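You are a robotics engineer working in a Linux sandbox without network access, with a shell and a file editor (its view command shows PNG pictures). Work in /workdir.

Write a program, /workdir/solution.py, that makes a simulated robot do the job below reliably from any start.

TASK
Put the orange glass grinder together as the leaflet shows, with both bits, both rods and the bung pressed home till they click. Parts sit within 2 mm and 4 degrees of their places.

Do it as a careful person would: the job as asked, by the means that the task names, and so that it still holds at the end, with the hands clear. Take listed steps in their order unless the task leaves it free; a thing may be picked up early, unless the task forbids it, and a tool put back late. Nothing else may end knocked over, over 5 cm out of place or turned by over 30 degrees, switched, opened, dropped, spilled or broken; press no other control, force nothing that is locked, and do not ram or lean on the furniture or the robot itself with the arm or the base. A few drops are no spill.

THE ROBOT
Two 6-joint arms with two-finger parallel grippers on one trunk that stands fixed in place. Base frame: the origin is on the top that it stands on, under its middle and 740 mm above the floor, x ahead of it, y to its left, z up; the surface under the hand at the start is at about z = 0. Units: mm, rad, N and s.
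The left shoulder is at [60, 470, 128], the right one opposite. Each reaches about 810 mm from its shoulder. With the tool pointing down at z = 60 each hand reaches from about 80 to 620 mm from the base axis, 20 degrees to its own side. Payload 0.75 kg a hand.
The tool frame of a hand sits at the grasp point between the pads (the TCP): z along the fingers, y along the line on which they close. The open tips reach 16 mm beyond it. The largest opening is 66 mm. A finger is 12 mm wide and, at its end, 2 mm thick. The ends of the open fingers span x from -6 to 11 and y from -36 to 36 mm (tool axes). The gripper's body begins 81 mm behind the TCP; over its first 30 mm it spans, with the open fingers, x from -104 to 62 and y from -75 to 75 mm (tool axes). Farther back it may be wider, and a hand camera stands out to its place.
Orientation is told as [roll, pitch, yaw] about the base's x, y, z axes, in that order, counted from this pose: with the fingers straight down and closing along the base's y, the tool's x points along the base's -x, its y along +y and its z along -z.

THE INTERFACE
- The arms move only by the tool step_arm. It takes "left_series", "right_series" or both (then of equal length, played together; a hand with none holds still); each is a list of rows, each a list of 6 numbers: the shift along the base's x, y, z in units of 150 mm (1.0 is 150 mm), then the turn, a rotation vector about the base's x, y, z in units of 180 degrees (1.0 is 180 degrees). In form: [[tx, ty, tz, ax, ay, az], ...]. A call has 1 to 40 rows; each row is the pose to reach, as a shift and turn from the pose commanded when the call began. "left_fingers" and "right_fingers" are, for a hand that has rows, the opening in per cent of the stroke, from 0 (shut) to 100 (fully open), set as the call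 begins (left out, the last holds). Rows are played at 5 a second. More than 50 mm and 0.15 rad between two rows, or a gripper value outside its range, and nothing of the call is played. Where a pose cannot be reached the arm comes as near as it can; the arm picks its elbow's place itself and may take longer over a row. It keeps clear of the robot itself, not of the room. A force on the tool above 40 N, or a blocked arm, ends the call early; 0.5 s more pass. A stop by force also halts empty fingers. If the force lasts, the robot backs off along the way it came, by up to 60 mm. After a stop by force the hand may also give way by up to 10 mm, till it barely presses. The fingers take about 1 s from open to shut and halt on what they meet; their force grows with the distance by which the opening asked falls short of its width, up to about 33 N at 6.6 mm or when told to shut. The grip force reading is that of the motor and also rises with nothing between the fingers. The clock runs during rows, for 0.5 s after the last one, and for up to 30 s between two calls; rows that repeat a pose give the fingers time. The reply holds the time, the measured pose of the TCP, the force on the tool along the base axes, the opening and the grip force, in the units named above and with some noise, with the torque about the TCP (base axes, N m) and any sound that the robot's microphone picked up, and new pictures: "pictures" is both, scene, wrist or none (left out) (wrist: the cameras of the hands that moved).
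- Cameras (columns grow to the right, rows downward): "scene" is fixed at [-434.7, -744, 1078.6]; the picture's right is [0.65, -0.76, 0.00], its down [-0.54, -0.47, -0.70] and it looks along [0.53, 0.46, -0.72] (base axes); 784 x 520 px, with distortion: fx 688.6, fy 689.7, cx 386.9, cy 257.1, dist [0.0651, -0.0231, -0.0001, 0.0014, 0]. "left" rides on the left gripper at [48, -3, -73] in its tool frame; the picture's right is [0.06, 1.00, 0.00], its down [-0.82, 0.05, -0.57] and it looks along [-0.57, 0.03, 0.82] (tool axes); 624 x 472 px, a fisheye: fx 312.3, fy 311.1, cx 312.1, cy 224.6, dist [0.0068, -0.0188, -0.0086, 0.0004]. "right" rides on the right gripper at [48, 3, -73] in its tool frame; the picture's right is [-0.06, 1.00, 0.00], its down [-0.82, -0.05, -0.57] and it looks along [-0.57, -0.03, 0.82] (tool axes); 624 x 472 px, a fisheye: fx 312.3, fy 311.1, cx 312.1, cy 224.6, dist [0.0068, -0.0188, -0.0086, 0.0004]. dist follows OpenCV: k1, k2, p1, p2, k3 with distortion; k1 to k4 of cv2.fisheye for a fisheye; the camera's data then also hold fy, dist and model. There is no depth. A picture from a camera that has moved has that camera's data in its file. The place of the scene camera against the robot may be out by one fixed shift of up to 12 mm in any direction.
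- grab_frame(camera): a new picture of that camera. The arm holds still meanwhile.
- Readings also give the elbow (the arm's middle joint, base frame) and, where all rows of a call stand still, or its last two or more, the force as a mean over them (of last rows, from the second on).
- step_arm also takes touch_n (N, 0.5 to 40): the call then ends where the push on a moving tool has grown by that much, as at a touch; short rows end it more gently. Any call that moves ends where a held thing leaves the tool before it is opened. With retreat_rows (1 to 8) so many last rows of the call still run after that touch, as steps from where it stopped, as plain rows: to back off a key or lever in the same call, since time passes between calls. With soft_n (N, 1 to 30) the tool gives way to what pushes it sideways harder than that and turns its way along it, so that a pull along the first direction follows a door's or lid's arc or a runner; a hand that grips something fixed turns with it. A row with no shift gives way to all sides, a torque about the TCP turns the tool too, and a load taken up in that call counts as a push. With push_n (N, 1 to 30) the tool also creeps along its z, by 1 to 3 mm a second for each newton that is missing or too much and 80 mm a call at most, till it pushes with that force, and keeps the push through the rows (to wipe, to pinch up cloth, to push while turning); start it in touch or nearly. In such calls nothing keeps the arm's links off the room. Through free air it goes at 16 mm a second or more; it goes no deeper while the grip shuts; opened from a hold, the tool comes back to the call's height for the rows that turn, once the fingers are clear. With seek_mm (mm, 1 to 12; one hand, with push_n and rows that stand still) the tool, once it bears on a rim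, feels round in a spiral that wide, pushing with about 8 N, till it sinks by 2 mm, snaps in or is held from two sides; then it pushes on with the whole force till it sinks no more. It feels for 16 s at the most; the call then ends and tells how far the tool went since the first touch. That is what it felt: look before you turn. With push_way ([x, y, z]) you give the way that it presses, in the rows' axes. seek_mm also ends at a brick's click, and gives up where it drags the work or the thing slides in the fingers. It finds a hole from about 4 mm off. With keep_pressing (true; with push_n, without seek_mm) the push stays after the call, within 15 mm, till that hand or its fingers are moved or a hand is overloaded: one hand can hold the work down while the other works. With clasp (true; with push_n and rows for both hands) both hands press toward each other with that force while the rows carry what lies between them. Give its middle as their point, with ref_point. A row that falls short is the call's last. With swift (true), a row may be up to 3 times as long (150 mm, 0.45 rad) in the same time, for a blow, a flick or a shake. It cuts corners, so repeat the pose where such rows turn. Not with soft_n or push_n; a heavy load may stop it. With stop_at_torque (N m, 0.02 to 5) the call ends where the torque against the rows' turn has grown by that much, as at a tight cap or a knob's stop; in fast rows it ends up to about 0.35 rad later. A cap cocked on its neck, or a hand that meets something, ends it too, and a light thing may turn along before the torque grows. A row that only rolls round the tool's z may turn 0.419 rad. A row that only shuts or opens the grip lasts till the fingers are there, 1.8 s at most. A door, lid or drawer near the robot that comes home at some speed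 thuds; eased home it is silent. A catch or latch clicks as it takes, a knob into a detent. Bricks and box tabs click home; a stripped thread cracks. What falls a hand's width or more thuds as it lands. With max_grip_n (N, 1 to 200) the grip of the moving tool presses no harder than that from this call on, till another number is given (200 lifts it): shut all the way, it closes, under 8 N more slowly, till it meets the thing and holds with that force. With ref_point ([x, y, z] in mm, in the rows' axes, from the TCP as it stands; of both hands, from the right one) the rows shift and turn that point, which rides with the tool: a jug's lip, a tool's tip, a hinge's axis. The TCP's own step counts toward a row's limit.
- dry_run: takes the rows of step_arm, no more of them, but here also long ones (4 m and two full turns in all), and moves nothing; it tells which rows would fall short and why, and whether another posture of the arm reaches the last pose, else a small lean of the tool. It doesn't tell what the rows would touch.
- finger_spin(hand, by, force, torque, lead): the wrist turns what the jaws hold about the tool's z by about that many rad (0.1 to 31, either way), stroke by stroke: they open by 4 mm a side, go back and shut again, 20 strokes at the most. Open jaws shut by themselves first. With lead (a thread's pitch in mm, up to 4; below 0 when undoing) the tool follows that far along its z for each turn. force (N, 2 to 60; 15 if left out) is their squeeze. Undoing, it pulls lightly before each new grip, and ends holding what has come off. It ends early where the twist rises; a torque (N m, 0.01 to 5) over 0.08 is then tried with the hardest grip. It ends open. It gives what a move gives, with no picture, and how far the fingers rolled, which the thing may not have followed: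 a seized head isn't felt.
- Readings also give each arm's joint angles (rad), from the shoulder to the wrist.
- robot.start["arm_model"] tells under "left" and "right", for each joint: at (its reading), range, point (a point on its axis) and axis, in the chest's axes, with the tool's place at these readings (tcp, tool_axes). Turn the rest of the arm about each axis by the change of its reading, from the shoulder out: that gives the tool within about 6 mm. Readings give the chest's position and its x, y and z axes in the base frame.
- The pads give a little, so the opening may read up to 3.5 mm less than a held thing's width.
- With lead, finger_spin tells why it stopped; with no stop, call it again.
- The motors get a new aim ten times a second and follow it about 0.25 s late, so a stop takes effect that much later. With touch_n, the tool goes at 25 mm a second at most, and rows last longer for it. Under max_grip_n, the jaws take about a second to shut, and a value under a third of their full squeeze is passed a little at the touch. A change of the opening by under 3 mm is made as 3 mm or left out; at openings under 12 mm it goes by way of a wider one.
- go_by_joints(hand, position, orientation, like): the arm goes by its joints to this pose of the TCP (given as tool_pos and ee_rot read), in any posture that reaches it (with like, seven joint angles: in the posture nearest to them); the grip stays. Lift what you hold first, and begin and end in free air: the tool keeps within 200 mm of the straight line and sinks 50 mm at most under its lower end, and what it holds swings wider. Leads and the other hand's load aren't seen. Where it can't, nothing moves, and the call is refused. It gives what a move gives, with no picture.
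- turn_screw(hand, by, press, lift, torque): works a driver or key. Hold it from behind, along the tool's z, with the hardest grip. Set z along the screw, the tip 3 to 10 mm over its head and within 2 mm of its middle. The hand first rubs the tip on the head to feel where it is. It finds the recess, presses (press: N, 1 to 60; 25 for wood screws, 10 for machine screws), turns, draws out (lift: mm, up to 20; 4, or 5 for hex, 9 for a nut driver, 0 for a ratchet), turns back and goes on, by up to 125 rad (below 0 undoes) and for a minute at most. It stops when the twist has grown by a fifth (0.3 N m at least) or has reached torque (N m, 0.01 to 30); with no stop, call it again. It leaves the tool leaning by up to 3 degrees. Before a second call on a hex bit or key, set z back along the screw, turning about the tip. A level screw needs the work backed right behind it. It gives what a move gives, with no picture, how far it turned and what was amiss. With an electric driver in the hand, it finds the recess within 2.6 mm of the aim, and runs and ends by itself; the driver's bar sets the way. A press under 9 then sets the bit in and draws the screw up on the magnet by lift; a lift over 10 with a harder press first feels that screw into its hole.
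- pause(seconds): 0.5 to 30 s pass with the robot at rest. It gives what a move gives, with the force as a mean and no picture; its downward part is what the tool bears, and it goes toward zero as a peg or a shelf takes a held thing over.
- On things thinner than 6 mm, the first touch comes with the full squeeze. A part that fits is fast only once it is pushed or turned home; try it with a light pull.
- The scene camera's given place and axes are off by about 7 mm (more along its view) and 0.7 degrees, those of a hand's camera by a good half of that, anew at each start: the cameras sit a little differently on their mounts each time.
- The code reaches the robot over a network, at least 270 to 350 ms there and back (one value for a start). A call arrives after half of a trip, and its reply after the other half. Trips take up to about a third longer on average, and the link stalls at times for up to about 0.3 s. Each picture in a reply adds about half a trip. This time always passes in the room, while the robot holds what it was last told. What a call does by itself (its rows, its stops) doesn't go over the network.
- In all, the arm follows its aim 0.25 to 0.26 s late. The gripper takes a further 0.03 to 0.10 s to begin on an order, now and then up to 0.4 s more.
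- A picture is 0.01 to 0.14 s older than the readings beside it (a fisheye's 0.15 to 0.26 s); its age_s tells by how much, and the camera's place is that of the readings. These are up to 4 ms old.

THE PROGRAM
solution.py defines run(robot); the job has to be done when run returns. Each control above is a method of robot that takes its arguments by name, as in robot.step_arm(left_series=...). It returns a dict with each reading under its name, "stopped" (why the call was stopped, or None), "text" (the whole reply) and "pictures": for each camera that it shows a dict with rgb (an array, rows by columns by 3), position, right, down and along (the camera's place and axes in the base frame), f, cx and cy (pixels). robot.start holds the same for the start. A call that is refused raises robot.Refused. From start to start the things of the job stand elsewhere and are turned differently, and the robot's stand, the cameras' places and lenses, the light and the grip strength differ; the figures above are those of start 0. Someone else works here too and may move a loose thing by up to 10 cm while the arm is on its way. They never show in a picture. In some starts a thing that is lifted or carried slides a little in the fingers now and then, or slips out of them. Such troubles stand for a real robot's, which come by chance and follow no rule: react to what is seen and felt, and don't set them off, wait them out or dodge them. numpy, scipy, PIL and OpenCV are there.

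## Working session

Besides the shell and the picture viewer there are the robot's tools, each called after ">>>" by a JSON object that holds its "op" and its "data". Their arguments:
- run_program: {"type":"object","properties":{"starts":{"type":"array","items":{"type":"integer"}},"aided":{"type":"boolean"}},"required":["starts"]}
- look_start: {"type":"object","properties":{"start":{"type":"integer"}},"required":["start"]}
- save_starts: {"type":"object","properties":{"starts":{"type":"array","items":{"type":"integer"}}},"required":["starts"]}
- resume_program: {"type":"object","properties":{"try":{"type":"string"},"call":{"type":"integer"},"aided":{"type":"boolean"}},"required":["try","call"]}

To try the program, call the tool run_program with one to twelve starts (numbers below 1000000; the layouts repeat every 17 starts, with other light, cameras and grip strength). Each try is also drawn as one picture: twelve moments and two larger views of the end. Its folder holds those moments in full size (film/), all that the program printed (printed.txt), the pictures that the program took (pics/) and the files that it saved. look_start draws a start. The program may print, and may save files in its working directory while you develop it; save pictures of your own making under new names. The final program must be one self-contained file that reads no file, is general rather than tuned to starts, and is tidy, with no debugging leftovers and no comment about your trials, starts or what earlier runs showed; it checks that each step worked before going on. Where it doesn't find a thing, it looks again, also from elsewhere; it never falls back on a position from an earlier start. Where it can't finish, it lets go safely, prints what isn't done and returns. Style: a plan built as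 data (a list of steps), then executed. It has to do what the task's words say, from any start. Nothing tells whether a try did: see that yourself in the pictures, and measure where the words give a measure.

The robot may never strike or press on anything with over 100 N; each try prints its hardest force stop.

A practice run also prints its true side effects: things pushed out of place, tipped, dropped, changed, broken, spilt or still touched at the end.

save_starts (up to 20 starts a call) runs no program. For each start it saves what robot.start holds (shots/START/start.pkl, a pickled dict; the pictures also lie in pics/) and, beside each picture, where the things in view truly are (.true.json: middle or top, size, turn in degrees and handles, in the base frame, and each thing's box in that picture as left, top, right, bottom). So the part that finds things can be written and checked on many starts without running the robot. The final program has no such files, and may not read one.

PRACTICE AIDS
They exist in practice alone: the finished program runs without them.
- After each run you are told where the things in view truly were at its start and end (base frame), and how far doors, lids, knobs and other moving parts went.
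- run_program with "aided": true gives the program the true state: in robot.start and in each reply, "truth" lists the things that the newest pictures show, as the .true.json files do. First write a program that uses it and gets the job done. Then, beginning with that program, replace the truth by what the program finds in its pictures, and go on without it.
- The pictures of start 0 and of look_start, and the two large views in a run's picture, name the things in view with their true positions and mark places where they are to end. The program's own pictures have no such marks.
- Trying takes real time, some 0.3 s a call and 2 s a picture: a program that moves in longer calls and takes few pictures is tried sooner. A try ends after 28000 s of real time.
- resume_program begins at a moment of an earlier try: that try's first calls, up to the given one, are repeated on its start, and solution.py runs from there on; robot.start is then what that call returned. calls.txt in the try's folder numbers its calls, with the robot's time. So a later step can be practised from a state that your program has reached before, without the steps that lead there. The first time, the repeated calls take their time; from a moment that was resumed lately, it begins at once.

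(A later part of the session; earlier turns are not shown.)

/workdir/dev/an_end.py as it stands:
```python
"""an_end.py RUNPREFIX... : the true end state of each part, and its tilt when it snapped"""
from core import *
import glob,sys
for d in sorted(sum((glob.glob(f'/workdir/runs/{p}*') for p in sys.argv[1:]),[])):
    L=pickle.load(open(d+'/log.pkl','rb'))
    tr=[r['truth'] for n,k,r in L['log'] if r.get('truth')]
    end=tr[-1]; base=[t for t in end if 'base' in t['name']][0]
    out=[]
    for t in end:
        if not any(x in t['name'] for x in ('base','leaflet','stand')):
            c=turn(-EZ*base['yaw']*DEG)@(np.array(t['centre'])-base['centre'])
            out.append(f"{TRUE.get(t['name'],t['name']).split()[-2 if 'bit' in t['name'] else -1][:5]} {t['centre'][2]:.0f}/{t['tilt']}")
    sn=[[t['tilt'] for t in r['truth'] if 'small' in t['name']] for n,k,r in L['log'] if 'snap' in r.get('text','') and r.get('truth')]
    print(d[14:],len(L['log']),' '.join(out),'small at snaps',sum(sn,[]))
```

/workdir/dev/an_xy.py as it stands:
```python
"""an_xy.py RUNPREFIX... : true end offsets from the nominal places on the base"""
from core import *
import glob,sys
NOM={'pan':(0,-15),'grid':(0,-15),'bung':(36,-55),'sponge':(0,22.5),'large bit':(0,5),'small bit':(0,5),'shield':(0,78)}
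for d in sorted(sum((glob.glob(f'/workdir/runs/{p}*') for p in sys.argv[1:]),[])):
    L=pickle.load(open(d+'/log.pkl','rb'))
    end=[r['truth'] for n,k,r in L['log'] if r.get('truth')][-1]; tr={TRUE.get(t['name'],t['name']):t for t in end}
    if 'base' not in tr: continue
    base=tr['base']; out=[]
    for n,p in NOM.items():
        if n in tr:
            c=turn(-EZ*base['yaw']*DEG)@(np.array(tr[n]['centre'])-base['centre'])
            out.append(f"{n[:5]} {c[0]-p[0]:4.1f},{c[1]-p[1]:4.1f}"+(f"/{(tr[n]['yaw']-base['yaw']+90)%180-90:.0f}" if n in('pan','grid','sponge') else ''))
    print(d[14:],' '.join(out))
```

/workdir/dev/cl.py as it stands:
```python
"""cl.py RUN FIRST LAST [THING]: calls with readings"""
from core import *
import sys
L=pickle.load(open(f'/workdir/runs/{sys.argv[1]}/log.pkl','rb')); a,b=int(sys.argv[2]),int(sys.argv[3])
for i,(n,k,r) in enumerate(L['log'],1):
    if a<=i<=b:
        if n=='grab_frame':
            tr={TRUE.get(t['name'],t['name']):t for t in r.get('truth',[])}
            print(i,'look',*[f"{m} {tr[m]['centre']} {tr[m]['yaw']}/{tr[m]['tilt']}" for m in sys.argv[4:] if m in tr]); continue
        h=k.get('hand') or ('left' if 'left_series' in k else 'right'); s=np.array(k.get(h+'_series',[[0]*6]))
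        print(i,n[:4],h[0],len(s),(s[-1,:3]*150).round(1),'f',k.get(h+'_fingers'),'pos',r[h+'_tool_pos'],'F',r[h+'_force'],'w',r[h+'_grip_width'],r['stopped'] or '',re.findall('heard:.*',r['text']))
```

>>> {"op": "run_program", "data": {"starts": [8,11,12,9,10,13], "aided": true}}

```text
start 8: the program ran to its end; ended at 1345 s after 744 calls; force stops 0; side effects: none; picture: runs/033_start8/film.png
truly, at the start (base frame, mm): grinder motor base middle [398.0, 32.0, 63.0], turned 98.0 degrees; grinder water pan middle [126.0, 191.0, 13.0], turned -42.0 degrees; grinder work grid middle [247.0, -233.0, 12.0], turned 176.0 degrees; wick sponge middle [408.0, -338.0, 23.0], turned -93.0 degrees; splash shield middle [451.0, 451.0, 69.0], turned -86.0 degrees; large grinding bit middle [158.0, -92.0, 11.0], turned -19.0 degrees; small grinding bit middle [264.0, -84.0, 15.0], turned 25.0 degrees; filler bung middle [262.0, 1.0, 10.0], turned -127.0 degrees; shield rod middle [459.0, 332.0, 42.0], turned -86.0 degrees; shield rod middle [463.0, 282.0, 42.0], turned -86.0 degrees; draining stand middle [457.0, 372.0, 16.0], turned -86.0 degrees; grinder leaflet middle [652.0, 22.0, 133.0], turned -87.0 degrees
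truly, at the end (base frame, mm): grinder motor base middle [398.0, 33.0, 63.0], turned 98.0 degrees; grinder water pan middle [412.0, 35.0, 85.0], turned 98.0 degrees; grinder work grid middle [412.0, 35.0, 103.0], turned 98.0 degrees; wick sponge middle [376.0, 29.0, 99.0], turned -82.0 degrees; splash shield middle [321.0, 22.0, 133.0], turned -82.0 degrees; large grinding bit middle [393.0, 32.0, 105.0], turned 76.0 degrees; small grinding bit middle [393.0, 32.0, 131.0], turned 92.0 degrees; filler bung middle [447.0, 76.0, 101.0], turned -135.0 degrees; shield rod middle [329.0, -38.0, 96.0], turned -157.0 degrees; shield rod middle [312.0, 81.0, 96.0], turned -129.0 degrees; draining stand middle [453.0, 372.0, 16.0], turned -87.0 degrees
[744] the grinder is put together

start 11: the program ran to its end; ended at 1208 s after 670 calls; force stops 0; side effects: none; picture: runs/033_start11/film.png
truly, at the start (base frame, mm): grinder motor base middle [230.0, 59.0, 63.0], turned 155.0 degrees; grinder water pan middle [237.0, 284.0, 13.0], turned -175.0 degrees; grinder work grid middle [80.0, -262.0, 12.0], turned 60.0 degrees; wick sponge middle [484.0, -18.0, 23.0], turned -121.0 degrees; splash shield middle [427.0, 433.0, 69.0], turned -70.0 degrees; large grinding bit middle [407.0, -297.0, 11.0], turned 97.0 degrees; small grinding bit middle [126.0, -129.0, 15.0], turned 147.0 degrees; filler bung middle [407.0, -68.0, 10.0], turned -130.0 degrees; shield rod middle [469.0, 321.0, 42.0], turned -70.0 degrees; shield rod middle [486.0, 274.0, 42.0], turned -70.0 degrees; draining stand middle [455.0, 358.0, 16.0], turned -70.0 degrees
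truly, at the end (base frame, mm): grinder motor base middle [230.0, 59.0, 63.0], turned 155.0 degrees; grinder water pan middle [237.0, 72.0, 85.0], turned 155.0 degrees; grinder work grid middle [237.0, 72.0, 103.0], turned 155.0 degrees; wick sponge middle [222.0, 38.0, 99.0], turned 155.0 degrees; splash shield middle [196.0, -12.0, 133.0], turned -25.0 degrees; large grinding bit middle [228.0, 54.0, 105.0], turned 133.0 degrees; small grinding bit middle [228.0, 54.0, 131.0], turned 149.0 degrees; filler bung middle [221.0, 123.0, 101.0], turned -113.0 degrees; shield rod middle [251.0, -37.0, 96.0], turned -175.0 degrees; shield rod middle [143.0, 13.0, 96.0], turned -146.0 degrees; draining stand middle [453.0, 360.0, 16.0], turned -70.0 degrees
[670] the grinder is put together

start 12: the program ran to its end; ended at 1345 s after 717 calls; force stops 1, the hardest at 40 N; side effects: none; picture: runs/033_start12/film.png
truly, at the start (base frame, mm): grinder motor base middle [173.0, 2.0, 63.0], turned -91.0 degrees; grinder water pan middle [88.0, 250.0, 13.0], turned 98.0 degrees; grinder work grid middle [225.0, -198.0, 12.0], turned -45.0 degrees; wick sponge middle [38.0, -117.0, 23.0], turned 122.0 degrees; splash shield middle [339.0, 214.0, 69.0], turned -95.0 degrees; large grinding bit middle [70.0, -274.0, 11.0], turned 7.0 degrees; small grinding bit middle [384.0, -351.0, 15.0], turned -146.0 degrees; filler bung middle [235.0, 355.0, 10.0], turned 10.0 degrees; shield rod middle [329.0, 95.0, 42.0], turned -95.0 degrees; shield rod middle [325.0, 45.0, 42.0], turned -95.0 degrees; draining stand middle [332.0, 135.0, 16.0], turned -95.0 degrees; grinder leaflet middle [537.0, -109.0, 133.0], turned -96.0 degrees
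truly, at the end (base frame, mm): grinder motor base middle [174.0, 3.0, 63.0], turned -90.0 degrees; grinder water pan middle [159.0, 3.0, 85.0], turned -90.0 degrees; grinder work grid middle [159.0, 3.0, 103.0], turned -90.0 degrees; wick sponge middle [197.0, 3.0, 99.0], turned -90.0 degrees; splash shield middle [252.0, 4.0, 133.0], turned -90.0 degrees; large grinding bit middle [179.0, 3.0, 105.0], turned -158.0 degrees; small grinding bit middle [179.0, 3.0, 131.0], turned 147.0 degrees; filler bung middle [119.0, -33.0, 101.0], turned -71.0 degrees; shield rod middle [252.0, 63.0, 96.0], turned -81.0 degrees; shield rod middle [252.0, -57.0, 96.0], turned -94.0 degrees
[717] the grinder is put together

start 9: the program ran to its end; ended at 1547 s after 849 calls; force stops 0; side effects: none; picture: runs/033_start9/film.png
truly, at the start (base frame, mm): grinder motor base middle [343.0, -50.0, 63.0], turned -83.0 degrees; grinder water pan middle [229.0, 180.0, 13.0], turned -39.0 degrees; grinder work grid middle [281.0, -254.0, 12.0], turned -76.0 degrees; wick sponge middle [472.0, -182.0, 23.0], turned 41.0 degrees; splash shield middle [432.0, 352.0, 69.0], turned -92.0 degrees; large grinding bit middle [226.0, -361.0, 11.0], turned -9.0 degrees; small grinding bit middle [119.0, -243.0, 15.0], turned -85.0 degrees; filler bung middle [368.0, 389.0, 10.0], turned -51.0 degrees; shield rod middle [428.0, 232.0, 42.0], turned -92.0 degrees; shield rod middle [426.0, 182.0, 42.0], turned -92.0 degrees; draining stand middle [429.0, 272.0, 16.0], turned -92.0 degrees; grinder leaflet middle [654.0, -215.0, 133.0], turned -90.0 degrees
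truly, at the end (base frame, mm): grinder motor base middle [343.0, -50.0, 63.0], turned -83.0 degrees; grinder water pan middle [328.0, -51.0, 85.0], turned -83.0 degrees; grinder work grid middle [329.0, -50.0, 103.0], turned -83.0 degrees; wick sponge middle [366.0, -46.0, 99.0], turned -83.0 degrees; splash shield middle [420.0, -40.0, 133.0], turned -83.0 degrees; large grinding bit middle [348.0, -49.0, 105.0], turned 29.0 degrees; small grinding bit middle [348.0, -50.0, 131.0], turned -114.0 degrees; filler bung middle [294.0, -91.0, 101.0], turned 101.0 degrees; shield rod middle [413.0, 19.0, 96.0], turned -128.0 degrees; shield rod middle [427.0, -100.0, 96.0], turned 142.0 degrees; draining stand middle [428.0, 272.0, 16.0], turned -92.0 degrees
[166] bung: lost sight of it on the way down
[776] shield: it doesn't sit right
[849] the grinder is put together

start 10: the program ran to its end; ended at 1425 s after 726 calls; force stops 0; side effects: none; picture: runs/033_start10/film.png
truly, at the start (base frame, mm): grinder motor base middle [260.0, -42.0, 63.0], turned -20.0 degrees; grinder water pan middle [160.0, 191.0, 13.0], turned 35.0 degrees; grinder work grid middle [214.0, -266.0, 12.0], turned 16.0 degrees; wick sponge middle [70.0, -316.0, 23.0], turned -84.0 degrees; splash shield middle [394.0, 350.0, 69.0], turned -100.0 degrees; large grinding bit middle [304.0, -456.0, 11.0], turned 119.0 degrees; small grinding bit middle [359.0, -269.0, 15.0], turned 83.0 degrees; filler bung middle [469.0, 298.0, 10.0], turned 17.0 degrees; shield rod middle [372.0, 232.0, 42.0], turned -100.0 degrees; shield rod middle [364.0, 182.0, 42.0], turned -100.0 degrees; draining stand middle [380.0, 271.0, 16.0], turned -100.0 degrees; grinder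 leaflet middle [608.0, -200.0, 133.0], turned -83.0 degrees
truly, at the end (base frame, mm): grinder motor base middle [260.0, -42.0, 63.0], turned -20.0 degrees; grinder water pan middle [254.0, -56.0, 85.0], turned -20.0 degrees; grinder work grid middle [254.0, -57.0, 103.0], turned -20.0 degrees; wick sponge middle [267.0, -21.0, 99.0], turned 160.0 degrees; splash shield middle [286.0, 31.0, 133.0], turned -20.0 degrees; large grinding bit middle [261.0, -37.0, 105.0], turned -132.0 degrees; small grinding bit middle [261.0, -37.0, 131.0], turned 126.0 degrees; filler bung middle [274.0, -107.0, 101.0], turned 76.0 degrees; shield rod middle [230.0, 52.0, 96.0], turned -161.0 degrees; shield rod middle [343.0, 11.0, 96.0], turned -126.0 degrees; draining stand middle [376.0, 274.0, 16.0], turned -101.0 degrees
[726] the grinder is put together

start 13: the program ran to its end; ended at 1568 s after 450 calls; force stops 0; side effects: none; picture: runs/033_start13/film.png
truly, at the start (base frame, mm): grinder motor base middle [177.0, 54.0, 63.0], turned -85.0 degrees; grinder water pan middle [-28.0, 287.0, 13.0], turned -95.0 degrees; grinder work grid middle [226.0, -200.0, 12.0], turned -133.0 degrees; wick sponge middle [48.0, -170.0, 23.0], turned -157.0 degrees; splash shield middle [285.0, 459.0, 69.0], turned -87.0 degrees; large grinding bit middle [269.0, -374.0, 11.0], turned 51.0 degrees; small grinding bit middle [-7.0, -254.0, 15.0], turned 35.0 degrees; filler bung middle [218.0, 232.0, 10.0], turned 175.0 degrees; shield rod middle [291.0, 339.0, 42.0], turned -87.0 degrees; shield rod middle [294.0, 289.0, 42.0], turned -87.0 degrees; draining stand middle [289.0, 379.0, 16.0], turned -87.0 degrees
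truly, at the end (base frame, mm): grinder motor base middle [177.0, 54.0, 63.0], turned -85.0 degrees; grinder water pan middle [162.0, 53.0, 85.0], turned -85.0 degrees; grinder work grid middle [162.0, 53.0, 103.0], turned -85.0 degrees; wick sponge middle [199.0, 56.0, 99.0], turned -85.0 degrees; splash shield middle [285.0, 459.0, 69.0], turned -87.0 degrees; large grinding bit middle [275.0, -192.0, 9.0], turned -135.0 degrees; small grinding bit middle [-7.0, -254.0, 15.0], turned 35.0 degrees; filler bung middle [125.0, 14.0, 100.0], turned 40.0 degrees; shield rod middle [291.0, 339.0, 42.0], turned -87.0 degrees; shield rod middle [294.0, 289.0, 42.0], turned -87.0 degrees; draining stand middle [289.0, 379.0, 16.0], turned -87.0 degrees
[310] large bit: stopped in row 14 (right hand): the held thing left the tool; the commanded pose is now the measured one
[330] large bit: stopped in row 10 (right hand): the held thing left the tool; the commanded pose is now the measured one
[377] large bit: lost sight of it on the way down
[383] large bit: lost sight of it on the way down
[392] large bit: lost sight of it on the way down
[400] large bit: lost sight of it on the way down
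[409] large bit: lost sight of it on the way down
[417] large bit: lost sight of it on the way down
[426] large bit: lost sight of it on the way down
[436] large bit: lost sight of it on the way down
[448] large bit: lost sight of it on the way down
[450] not done: large bit, small bit, first rod, second rod, shield
```

```bash
cd /workdir/dev; export OMP_NUM_THREADS=1; python an_end.py 033; python an_xy.py 033; cd ../runs; awk '/large bit (left|right)/{p=1} p' 033_start13/notes.txt | cut -c1-170; cd ../dev;  python cl.py 033_start13 300 392 "large bit" | cut -c1-200
```

```text
033_start10 726 pan 85/0 grid 103/0 spong 99/0 shiel 133/0 large 105/0 small 131/0 bung 101/1 rod 96/0 rod 96/0 small at snaps [0, 0, 1, 1, 1]
033_start11 670 pan 85/0 grid 103/0 spong 99/0 shiel 133/0 large 105/0 small 131/0 bung 101/0 rod 96/0 rod 96/0 small at snaps [0, 0, 6, 0, 0]
033_start12 717 pan 85/0 grid 103/0 spong 99/0 shiel 133/0 large 105/0 small 131/0 bung 101/0 rod 96/0 rod 96/0 small at snaps [0, 0, 4, 1, 1]
033_start13 450 pan 85/0 grid 103/0 spong 99/0 shiel 69/0 large 9/90 small 15/0 bung 100/0 rod 42/0 rod 42/0 small at snaps [0]
033_start8 744 pan 85/0 grid 103/0 spong 99/0 shiel 133/0 large 105/0 small 131/1 bung 101/0 rod 96/0 rod 96/0 small at snaps [0, 0, 4, 1, 1]
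033_start9 849 pan 85/0 grid 103/0 spong 99/0 shiel 133/0 large 105/0 small 131/1 bung 101/0 rod 96/0 rod 96/0 small at snaps [0, 0, 1, 1, 1]
033_start10 pan -0.8,-0.2/0 grid -0.5,-1.1/0 bung -0.6,-1.3 spong -0.6,-0.4/0 large -0.8, 0.0 small -0.8, 0.0
033_start11 pan -0.9, 0.3/0 grid -0.9, 0.3/0 bung -0.8, 0.8 spong -1.6,-0.1/0 large -0.3, 0.4 small -0.3, 0.4
033_start12 pan -0.0, 0.0/0 grid -0.0, 0.0/0 bung  0.0, 0.0 spong  0.0, 0.5/0 large  0.0, 0.0 small  0.0, 0.0
033_start13 pan -0.3,-0.0/0 grid -0.3,-0.0/0 bung -0.7,-0.3 spong -0.1,-0.4/0 large 253.6,71.2 small 290.8,-215.1
033_start8 pan  0.0, 0.9/0 grid  0.0, 0.9/0 bung -0.2, 0.5 spong -0.9,-0.2/0 large -0.3, 0.1 small -0.3, 0.1
033_start9 pan -0.8,-0.0/0 grid -1.7, 1.1/0 bung -1.3, 1.4 spong -1.2, 0.8/0 large -0.4, 0.1 small  0.6,-0.0
[292] large bit right -0.04 tilt -15 at [ 0.  0. 13.] False
[298]    close right [23.29  0.53  0.92  0.14]
[306]    grasp [0.03 0.25 0.64]
[310] large bit: stopped in row 14 (right hand): the held thing left the tool; the commanded pose is now the measured one
[314] large bit right 0.17 tilt -15 at [ 0.  0. 13.] False
[320]    close right [23.03  0.79 -0.08  0.08]
[328]    grasp [0.54 0.35 0.22]
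[330] large bit: stopped in row 10 (right hand): the held thing left the tool; the commanded pose is now the measured one
[334] large bit right 17.16 tilt -90 at [ 0.  0. 13.] True
[340]    close right [24.9   1.4  -0.23  0.38]
[352]    grasp [0.42 0.79 0.75]
[361]    close large bit [20.18  1.26  1.28  0.59]
[373] large bit left 3.94 tilt 45 at [ 0.  0. 16.] True
[377] large bit: lost sight of it on the way down
[379] large bit left 4.72 tilt 45 at [ 0.  0. 16.] True
[383] large bit: lost sight of it on the way down
[386] large bit right 4.94 tilt 45 at [ 0.  0. 16.] True
[392] large bit: lost sight of it on the way down
[396] large bit left 5.49 tilt 45 at [ 0.  0. 16.] True
[400] large bit: lost sight of it on the way down
[403] large bit right 5.74 tilt 45 at [ 0.  0. 16.] True
[409] large bit: lost sight of it on the way down
[413] large bit left 6.24 tilt 45 at [ 0.  0. 16.] True
[417] large bit: lost sight of it on the way down
[420] large bit right 6.53 tilt 45 at [ 0.  0. 16.] True
[426] large bit: lost sight of it on the way down
[430] large bit left 7.03 tilt 45 at [ 0.  0. 16.] True
[436] large bit: lost sight of it on the way down
[441] large bit right 7.33 tilt 45 at [ 0.  0. 16.] True
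[448] large bit: lost sight of it on the way down
[450] not done: large bit, small bit, first rod, second rod, shield
300 step r 2 [-0.2  0.6 -3.3] f None pos [262.5, -376.4, 35.4] F [0.4, -0.3, 5.3] w 35.5  []
301 step r 2 [ 0.1 -0.2 -2.5] f None pos [262.6, -376.6, 33.9] F [0.9, 0.8, 4.9] w 35.5  []
302 step r 2 [ 0.1 -0.1 -2.5] f None pos [262.9, -376.0, 30.4] F [2.5, 0.3, 4.9] w 35.5  []
303 step r 2 [-0.1 -0.8 -2.5] f None pos [262.3, -377.0, 27.7] F [0.9, 2.1, 6.2] w 35.5  []
304 step r 2 [ 0.4 -0.2 -2.4] f None pos [262.3, -377.2, 25.7] F [0.5, 0.7, 4.8] w 35.5  []
305 look large bit [269.0, -374.0, 11.0] 51.0/0
306 step r 2 [ 0.7 -0.3 -2.5] f None pos [263.6, -377.7, 22.8] F [0.1, 2.2, 5.1] w 35.5  []
307 step r 8 [0. 0. 0.] f 0.0 pos [263.9, -379.0, 22.3] F [1.4, 0.6, 7.2] w 17.3  []
308 step r 13 [-0.8  4.3 71.6] f None pos [258.1, -375.6, 85.0] F [1.1, 1.4, -7.4] w 17.3  []
309 look large bit [265.0, -375.0, 75.0] 49.0/0
310 step r 36 [-82.8 424.4  88.8] f None pos [311.3, -209.8, 151.9] F [0.5, 1.4, 0.5] w 0.0 stopped in row 14 (right hand): the held thing left the tool; the commanded pose is now the measured one ['h
311 step r 3 [0. 0. 0.] f None pos [311.3, -209.9, 151.8] F [1.5, 0.5, 1.7] w 0.0  []
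312 go_b r 1 [0 0 0] f None pos [311.1, -210.1, 151.7] F [0.6, 0.1, 0.4] w 0.0  []
313 step r 23 [  7.4 -28.7 -55.1] f 100.0 pos [318.3, -237.5, 95.8] F [5.2, 6.0, -0.2] w 65.9  []
314 look large bit [314.0, -234.0, 11.0] 45.0/0
315 step r 5 [-4.8  5.  -1.8] f 51.515151515151516 pos [314.2, -233.8, 93.3] F [8.9, 5.6, 0.5] w 33.9  []
316 look large bit [314.0, -234.0, 11.0] 45.0/0
317 step r 6 [ -0.3  -0.4 -33.2] f None pos [314.8, -234.1, 70.8] F [2.7, 0.7, 4.4] w 33.9  []
318 look large bit [314.0, -234.0, 11.0] 45.0/0
319 step r 6 [  0.7  -0.9 -23.2] f None pos [315.9, -234.5, 47.7] F [2.2, 0.2, 3.8] w 33.9  []
320 look large bit [314.0, -234.0, 11.0] 45.0/0
321 step r 2 [-0.4 -0.4 -4.3] f None pos [314.7, -234.9, 43.4] F [2.0, 1.2, 4.9] w 33.9  []
322 step r 2 [ 0.7 -0.3 -3.2] f None pos [314.9, -234.8, 39.1] F [0.1, -0.6, 3.9] w 33.9  []
323 step r 2 [ 0.6 -0.5 -2.5] f None pos [315.5, -234.7, 36.9] F [0.3, 0.5, 3.8] w 33.9  []
324 step r 2 [ 0.2 -0.6 -2.5] f None pos [316.1, -234.6, 34.3] F [0.6, 1.3, 4.7] w 33.9  []
325 step r 2 [-0.1 -0.7 -2.6] f None pos [315.6, -235.5, 32.5] F [1.5, 1.9, 4.4] w 33.9  []
326 step r 2 [ 0.4 -0.2 -1.8] f None pos [316.0, -235.9, 30.2] F [1.9, 1.3, 3.7] w 33.9  []
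327 look large bit [314.0, -234.0, 11.0] 45.0/0
328 step r 2 [ 0.1  0.1 -2.5] f None pos [315.9, -236.2, 28.0] F [2.1, 0.5, 4.6] w 33.9  []
329 step r 8 [0. 0. 0.] f 0.0 pos [315.7, -236.3, 27.7] F [1.0, 0.5, 8.1] w 17.8  []
330 step r 13 [-3.   3.6 78.1] f None pos [310.8, -237.0, 86.5] F [2.3, 1.4, 1.4] w 0.0 stopped in row 10 (right hand): the held thing left the tool; the commanded pose is now the measured one []
331 step r 3 [0. 0. 0.] f None pos [310.7, -237.1, 86.4] F [1.3, 1.1, 1.9] w 0.0  []
332 go_b r 1 [0 0 0] f None pos [309.8, -237.6, 86.0] F [-2.8, -0.6, -2.4] w 0.0  []
333 step r 18 [-48.  -31.  -10.5] f 100.0 pos [264.8, -267.7, 77.1] F [5.3, 6.8, 0.1] w 65.8  []
334 look large bit [329.0, -237.0, 9.0] 91.0/90
335 step r 13 [71.  27.7 10. ] f 51.515151515151516 pos [332.3, -241.1, 89.0] F [-8.2, -3.3, -0.5] w 33.8  []
336 look large bit [329.0, -237.0, 9.0] 91.0/90
337 step r 6 [  2.5  -0.1 -24.5] f None pos [338.0, -238.9, 68.8] F [1.5, 1.7, 5.1] w 33.8  []
338 look large bit [329.0, -237.0, 9.0] 91.0/90
339 step r 7 [ -1.3  -0.7 -24.2] f None pos [337.8, -240.6, 43.4] F [2.5, 1.3, 3.5] w 33.8  []
340 look large bit [329.0, -237.0, 9.0] 91.0/90
341 step r 2 [-1.2 -0.2 -4.2] f None pos [336.5, -241.1, 40.1] F [0.8, 0.3, 3.0] w 33.8  []
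342 step r 2 [-0.1 -0.  -3.4] f None pos [336.1, -241.2, 37.1] F [0.8, 0.8, 4.9] w 33.8  []
343 step r 2 [ 0.3 -0.1 -2.6] f None pos [336.6, -240.8, 34.1] F [1.4, 0.3, 3.9] w 33.8  []
344 step r 2 [-0.  -0.4 -2.5] f None pos [337.5, -240.2, 31.8] F [2.8, -0.9, 5.5] w 33.8  []
345 step r 2 [-0.6 -0.9 -2.6] f None pos [336.4, -241.0, 29.0] F [1.4, 0.8, 4.0] w 33.8  []
346 step r 2 [ 0.3 -0.4 -2.5] f None pos [335.2, -241.7, 26.1] F [0.7, 1.2, 3.5] w 33.8  []
347 step r 2 [ 1.4 -0.2  0. ] f None pos [335.7, -242.2, 25.2] F [-0.3, -0.6, 3.9] w 33.8  []
348 step r 2 [1.1 0.2 0.1] f None pos [336.2, -242.5, 25.0] F [-1.0, -0.3, 2.2] w 33.8  []
349 look large bit [329.0, -237.0, 9.0] 91.0/90
350 step r 2 [ 0.9  0.5 -1.2] f None pos [337.6, -242.5, 24.4] F [-2.4, -3.2, 5.8] w 33.9  []
351 step r 2 [-0.1  0.5  0.1] f None pos [337.6, -242.6, 24.3] F [-0.4, -3.0, 9.5] w 33.8  []
352 step r 2 [-0.1  0.5  0.1] f None pos [337.6, -242.3, 24.4] F [-1.2, -4.6, 13.9] w 34.2  []
353 step r 8 [0. 0. 0.] f 0.0 pos [337.5, -241.9, 23.3] F [-2.3, -3.9, 5.1] w 17.8  []
354 step r 13 [-2.6  1.8 78.3] f None pos [332.4, -241.7, 88.6] F [0.1, -1.3, -6.1] w 17.8  []
355 look large bit [327.0, -239.0, 74.0] 91.0/90
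356 step r 26 [-67.6  54.1 -30.4] f None pos [267.5, -187.6, 69.7] F [-6.2, -7.9, -0.9] w 17.8  []
357 look large bit [274.0, -193.0, 57.0] -136.0/90
358 step r 5 [  0.5  -0.1 -19.1] f None pos [270.5, -184.5, 54.1] F [0.9, 1.8, 3.5] w 17.8  []
359 look large bit [276.0, -190.0, 42.0] -136.0/90
360 step r 6 [ -1.   -1.8 -19.4] f None pos [269.2, -186.7, 35.2] F [1.7, 2.4, 3.4] w 17.8  []
361 look large bit [275.0, -192.0, 23.0] -135.0/90
362 step r 2 [-0.3  0.2 -6. ] f None pos [269.3, -186.4, 30.1] F [1.3, 0.7, 3.5] w 17.8  []
363 step r 2 [-0.3  0.1 -4.8] f None pos [269.1, -186.8, 25.2] F [2.4, 1.0, 3.5] w 17.8  []
364 step r 2 [-0.2  0.1 -3.6] f None pos [269.6, -186.8, 21.3] F [2.6, 1.4, 2.9] w 17.8  []
365 step r 2 [-0.1  0.1 -2.6] f None pos [269.4, -186.8, 20.7] F [2.3, 0.4, 10.5] w 17.8  []
366 go_b r 1 [0 0 0] f None pos [269.3, -186.7, 20.8] F [-1.6, -0.9, -1.5] w 17.6  []
367 step r 6 [0. 0. 0.] f 51.515151515151516 pos [268.9, -187.3, 21.5] F [0.0, -0.9, 0.1] w 33.4  []
368 step r 12 [-3.2  0.4 68.6] f None pos [266.3, -187.6, 82.4] F [-0.7, -1.4, -5.5] w 33.6  []
369 step r 29 [  17.3 -288.5  230.5] f None pos [290.2, -469.5, 320.5] F [1.0, 0.4, -6.1] w 33.6  []
370 step l 28 [ -46.5 -640.8 -247.6] f 100.0 pos [238.3, -165.7, 67.4] F [-3.9, 21.0, -1.2] w 65.6  []
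371 look large bit [275.0, -192.0, 9.0] -135.0/90
372 step l 16 [53.7 43.7 63.4] f 100.0 pos [291.7, -125.7, 109.2] F [9.7, -21.2, 1.5] w 65.6  []
373 look large bit [275.0, -192.0, 9.0] -135.0/90
374 step l 18 [-32.9 -63.3 -52.6] f 51.515151515151516 pos [260.6, -187.3, 83.0] F [-0.4, -3.8, 3.1] w 33.9  []
375 look large bit [275.0, -192.0, 9.0] -135.0/90
376 step l 6 [  0.3   0.4 -21.7] f None pos [260.7, -186.9, 62.5] F [0.6, -4.4, 3.8] w 33.9  []
377 look large bit [275.0, -192.0, 9.0] -135.0/90
378 step l 18 [14.7 35.3 17.6] f 100.0 pos [271.7, -151.4, 74.0] F [-5.9, 15.2, -2.3] w 65.9  []
379 look large bit [275.0, -192.0, 9.0] -135.0/90
380 step l 17 [-15.1 -35.5   9.3] f 51.515151515151516 pos [260.2, -187.1, 86.1] F [-0.3, 5.4, 2.6] w 33.8  []
381 look large bit [275.0, -192.0, 9.0] -135.0/90
382 step l 6 [  0.6  -0.  -23.8] f None pos [260.4, -188.2, 65.4] F [0.5, -5.0, 3.9] w 33.8  []
383 look large bit [275.0, -192.0, 9.0] -135.0/90
384 step l 31 [ 30.3 660.6 247.4] f None pos [289.4, 471.7, 317.7] F [-0.2, 0.2, 4.0] w 33.8  []
385 step r 25 [ -28.9  328.4 -253.6] f 100.0 pos [255.7, -147.2, 71.3] F [-2.7, -8.1, 0.7] w 65.6  []
386 look large bit [275.0, -192.0, 9.0] -135.0/90
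387 step r 10 [  3.7 -50.6   3.2] f 51.515151515151516 pos [261.1, -194.7, 77.2] F [-0.1, 1.3, 3.0] w 33.6  []
388 look large bit [275.0, -192.0, 9.0] -135.0/90
389 step r 6 [  0.1  -1.8 -23.5] f None pos [261.2, -195.3, 53.5] F [1.0, 3.0, 4.0] w 33.6  []
390 look large bit [275.0, -192.0, 9.0] -135.0/90
391 step r 6 [ -0.3  -2.1 -22.2] f None pos [260.4, -198.5, 31.8] F [0.1, 0.6, 4.3] w 33.6  []
392 look large bit [275.0, -192.0, 9.0] -135.0/90
```

```bash
cd /workdir/dev; export OMP_NUM_THREADS=1; python sv.py 033_start13 370 393 1 c
```

```text
371 l
373 l large bit 0.47 0.65 s27 x0 |
375 l large bit 0.55 0.50 s54 x1 |
377 l large bit!! 0.51 0.45 s56 x-1 |
379 l large bit 0.53 0.61 s41 x0 |
381 l large bit 0.54 0.50 s54 x1 |
383 l large bit!! 0.52 0.44 s56 x-1 |
386 r large bit 0.56 0.55 s44 x0 |
388 r large bit 0.59 0.53 s54 x1 |
390 r large bit 0.58 0.46 s65 x1 |
392 r large bit!! 0.50 0.34 s58 x-1 |
```

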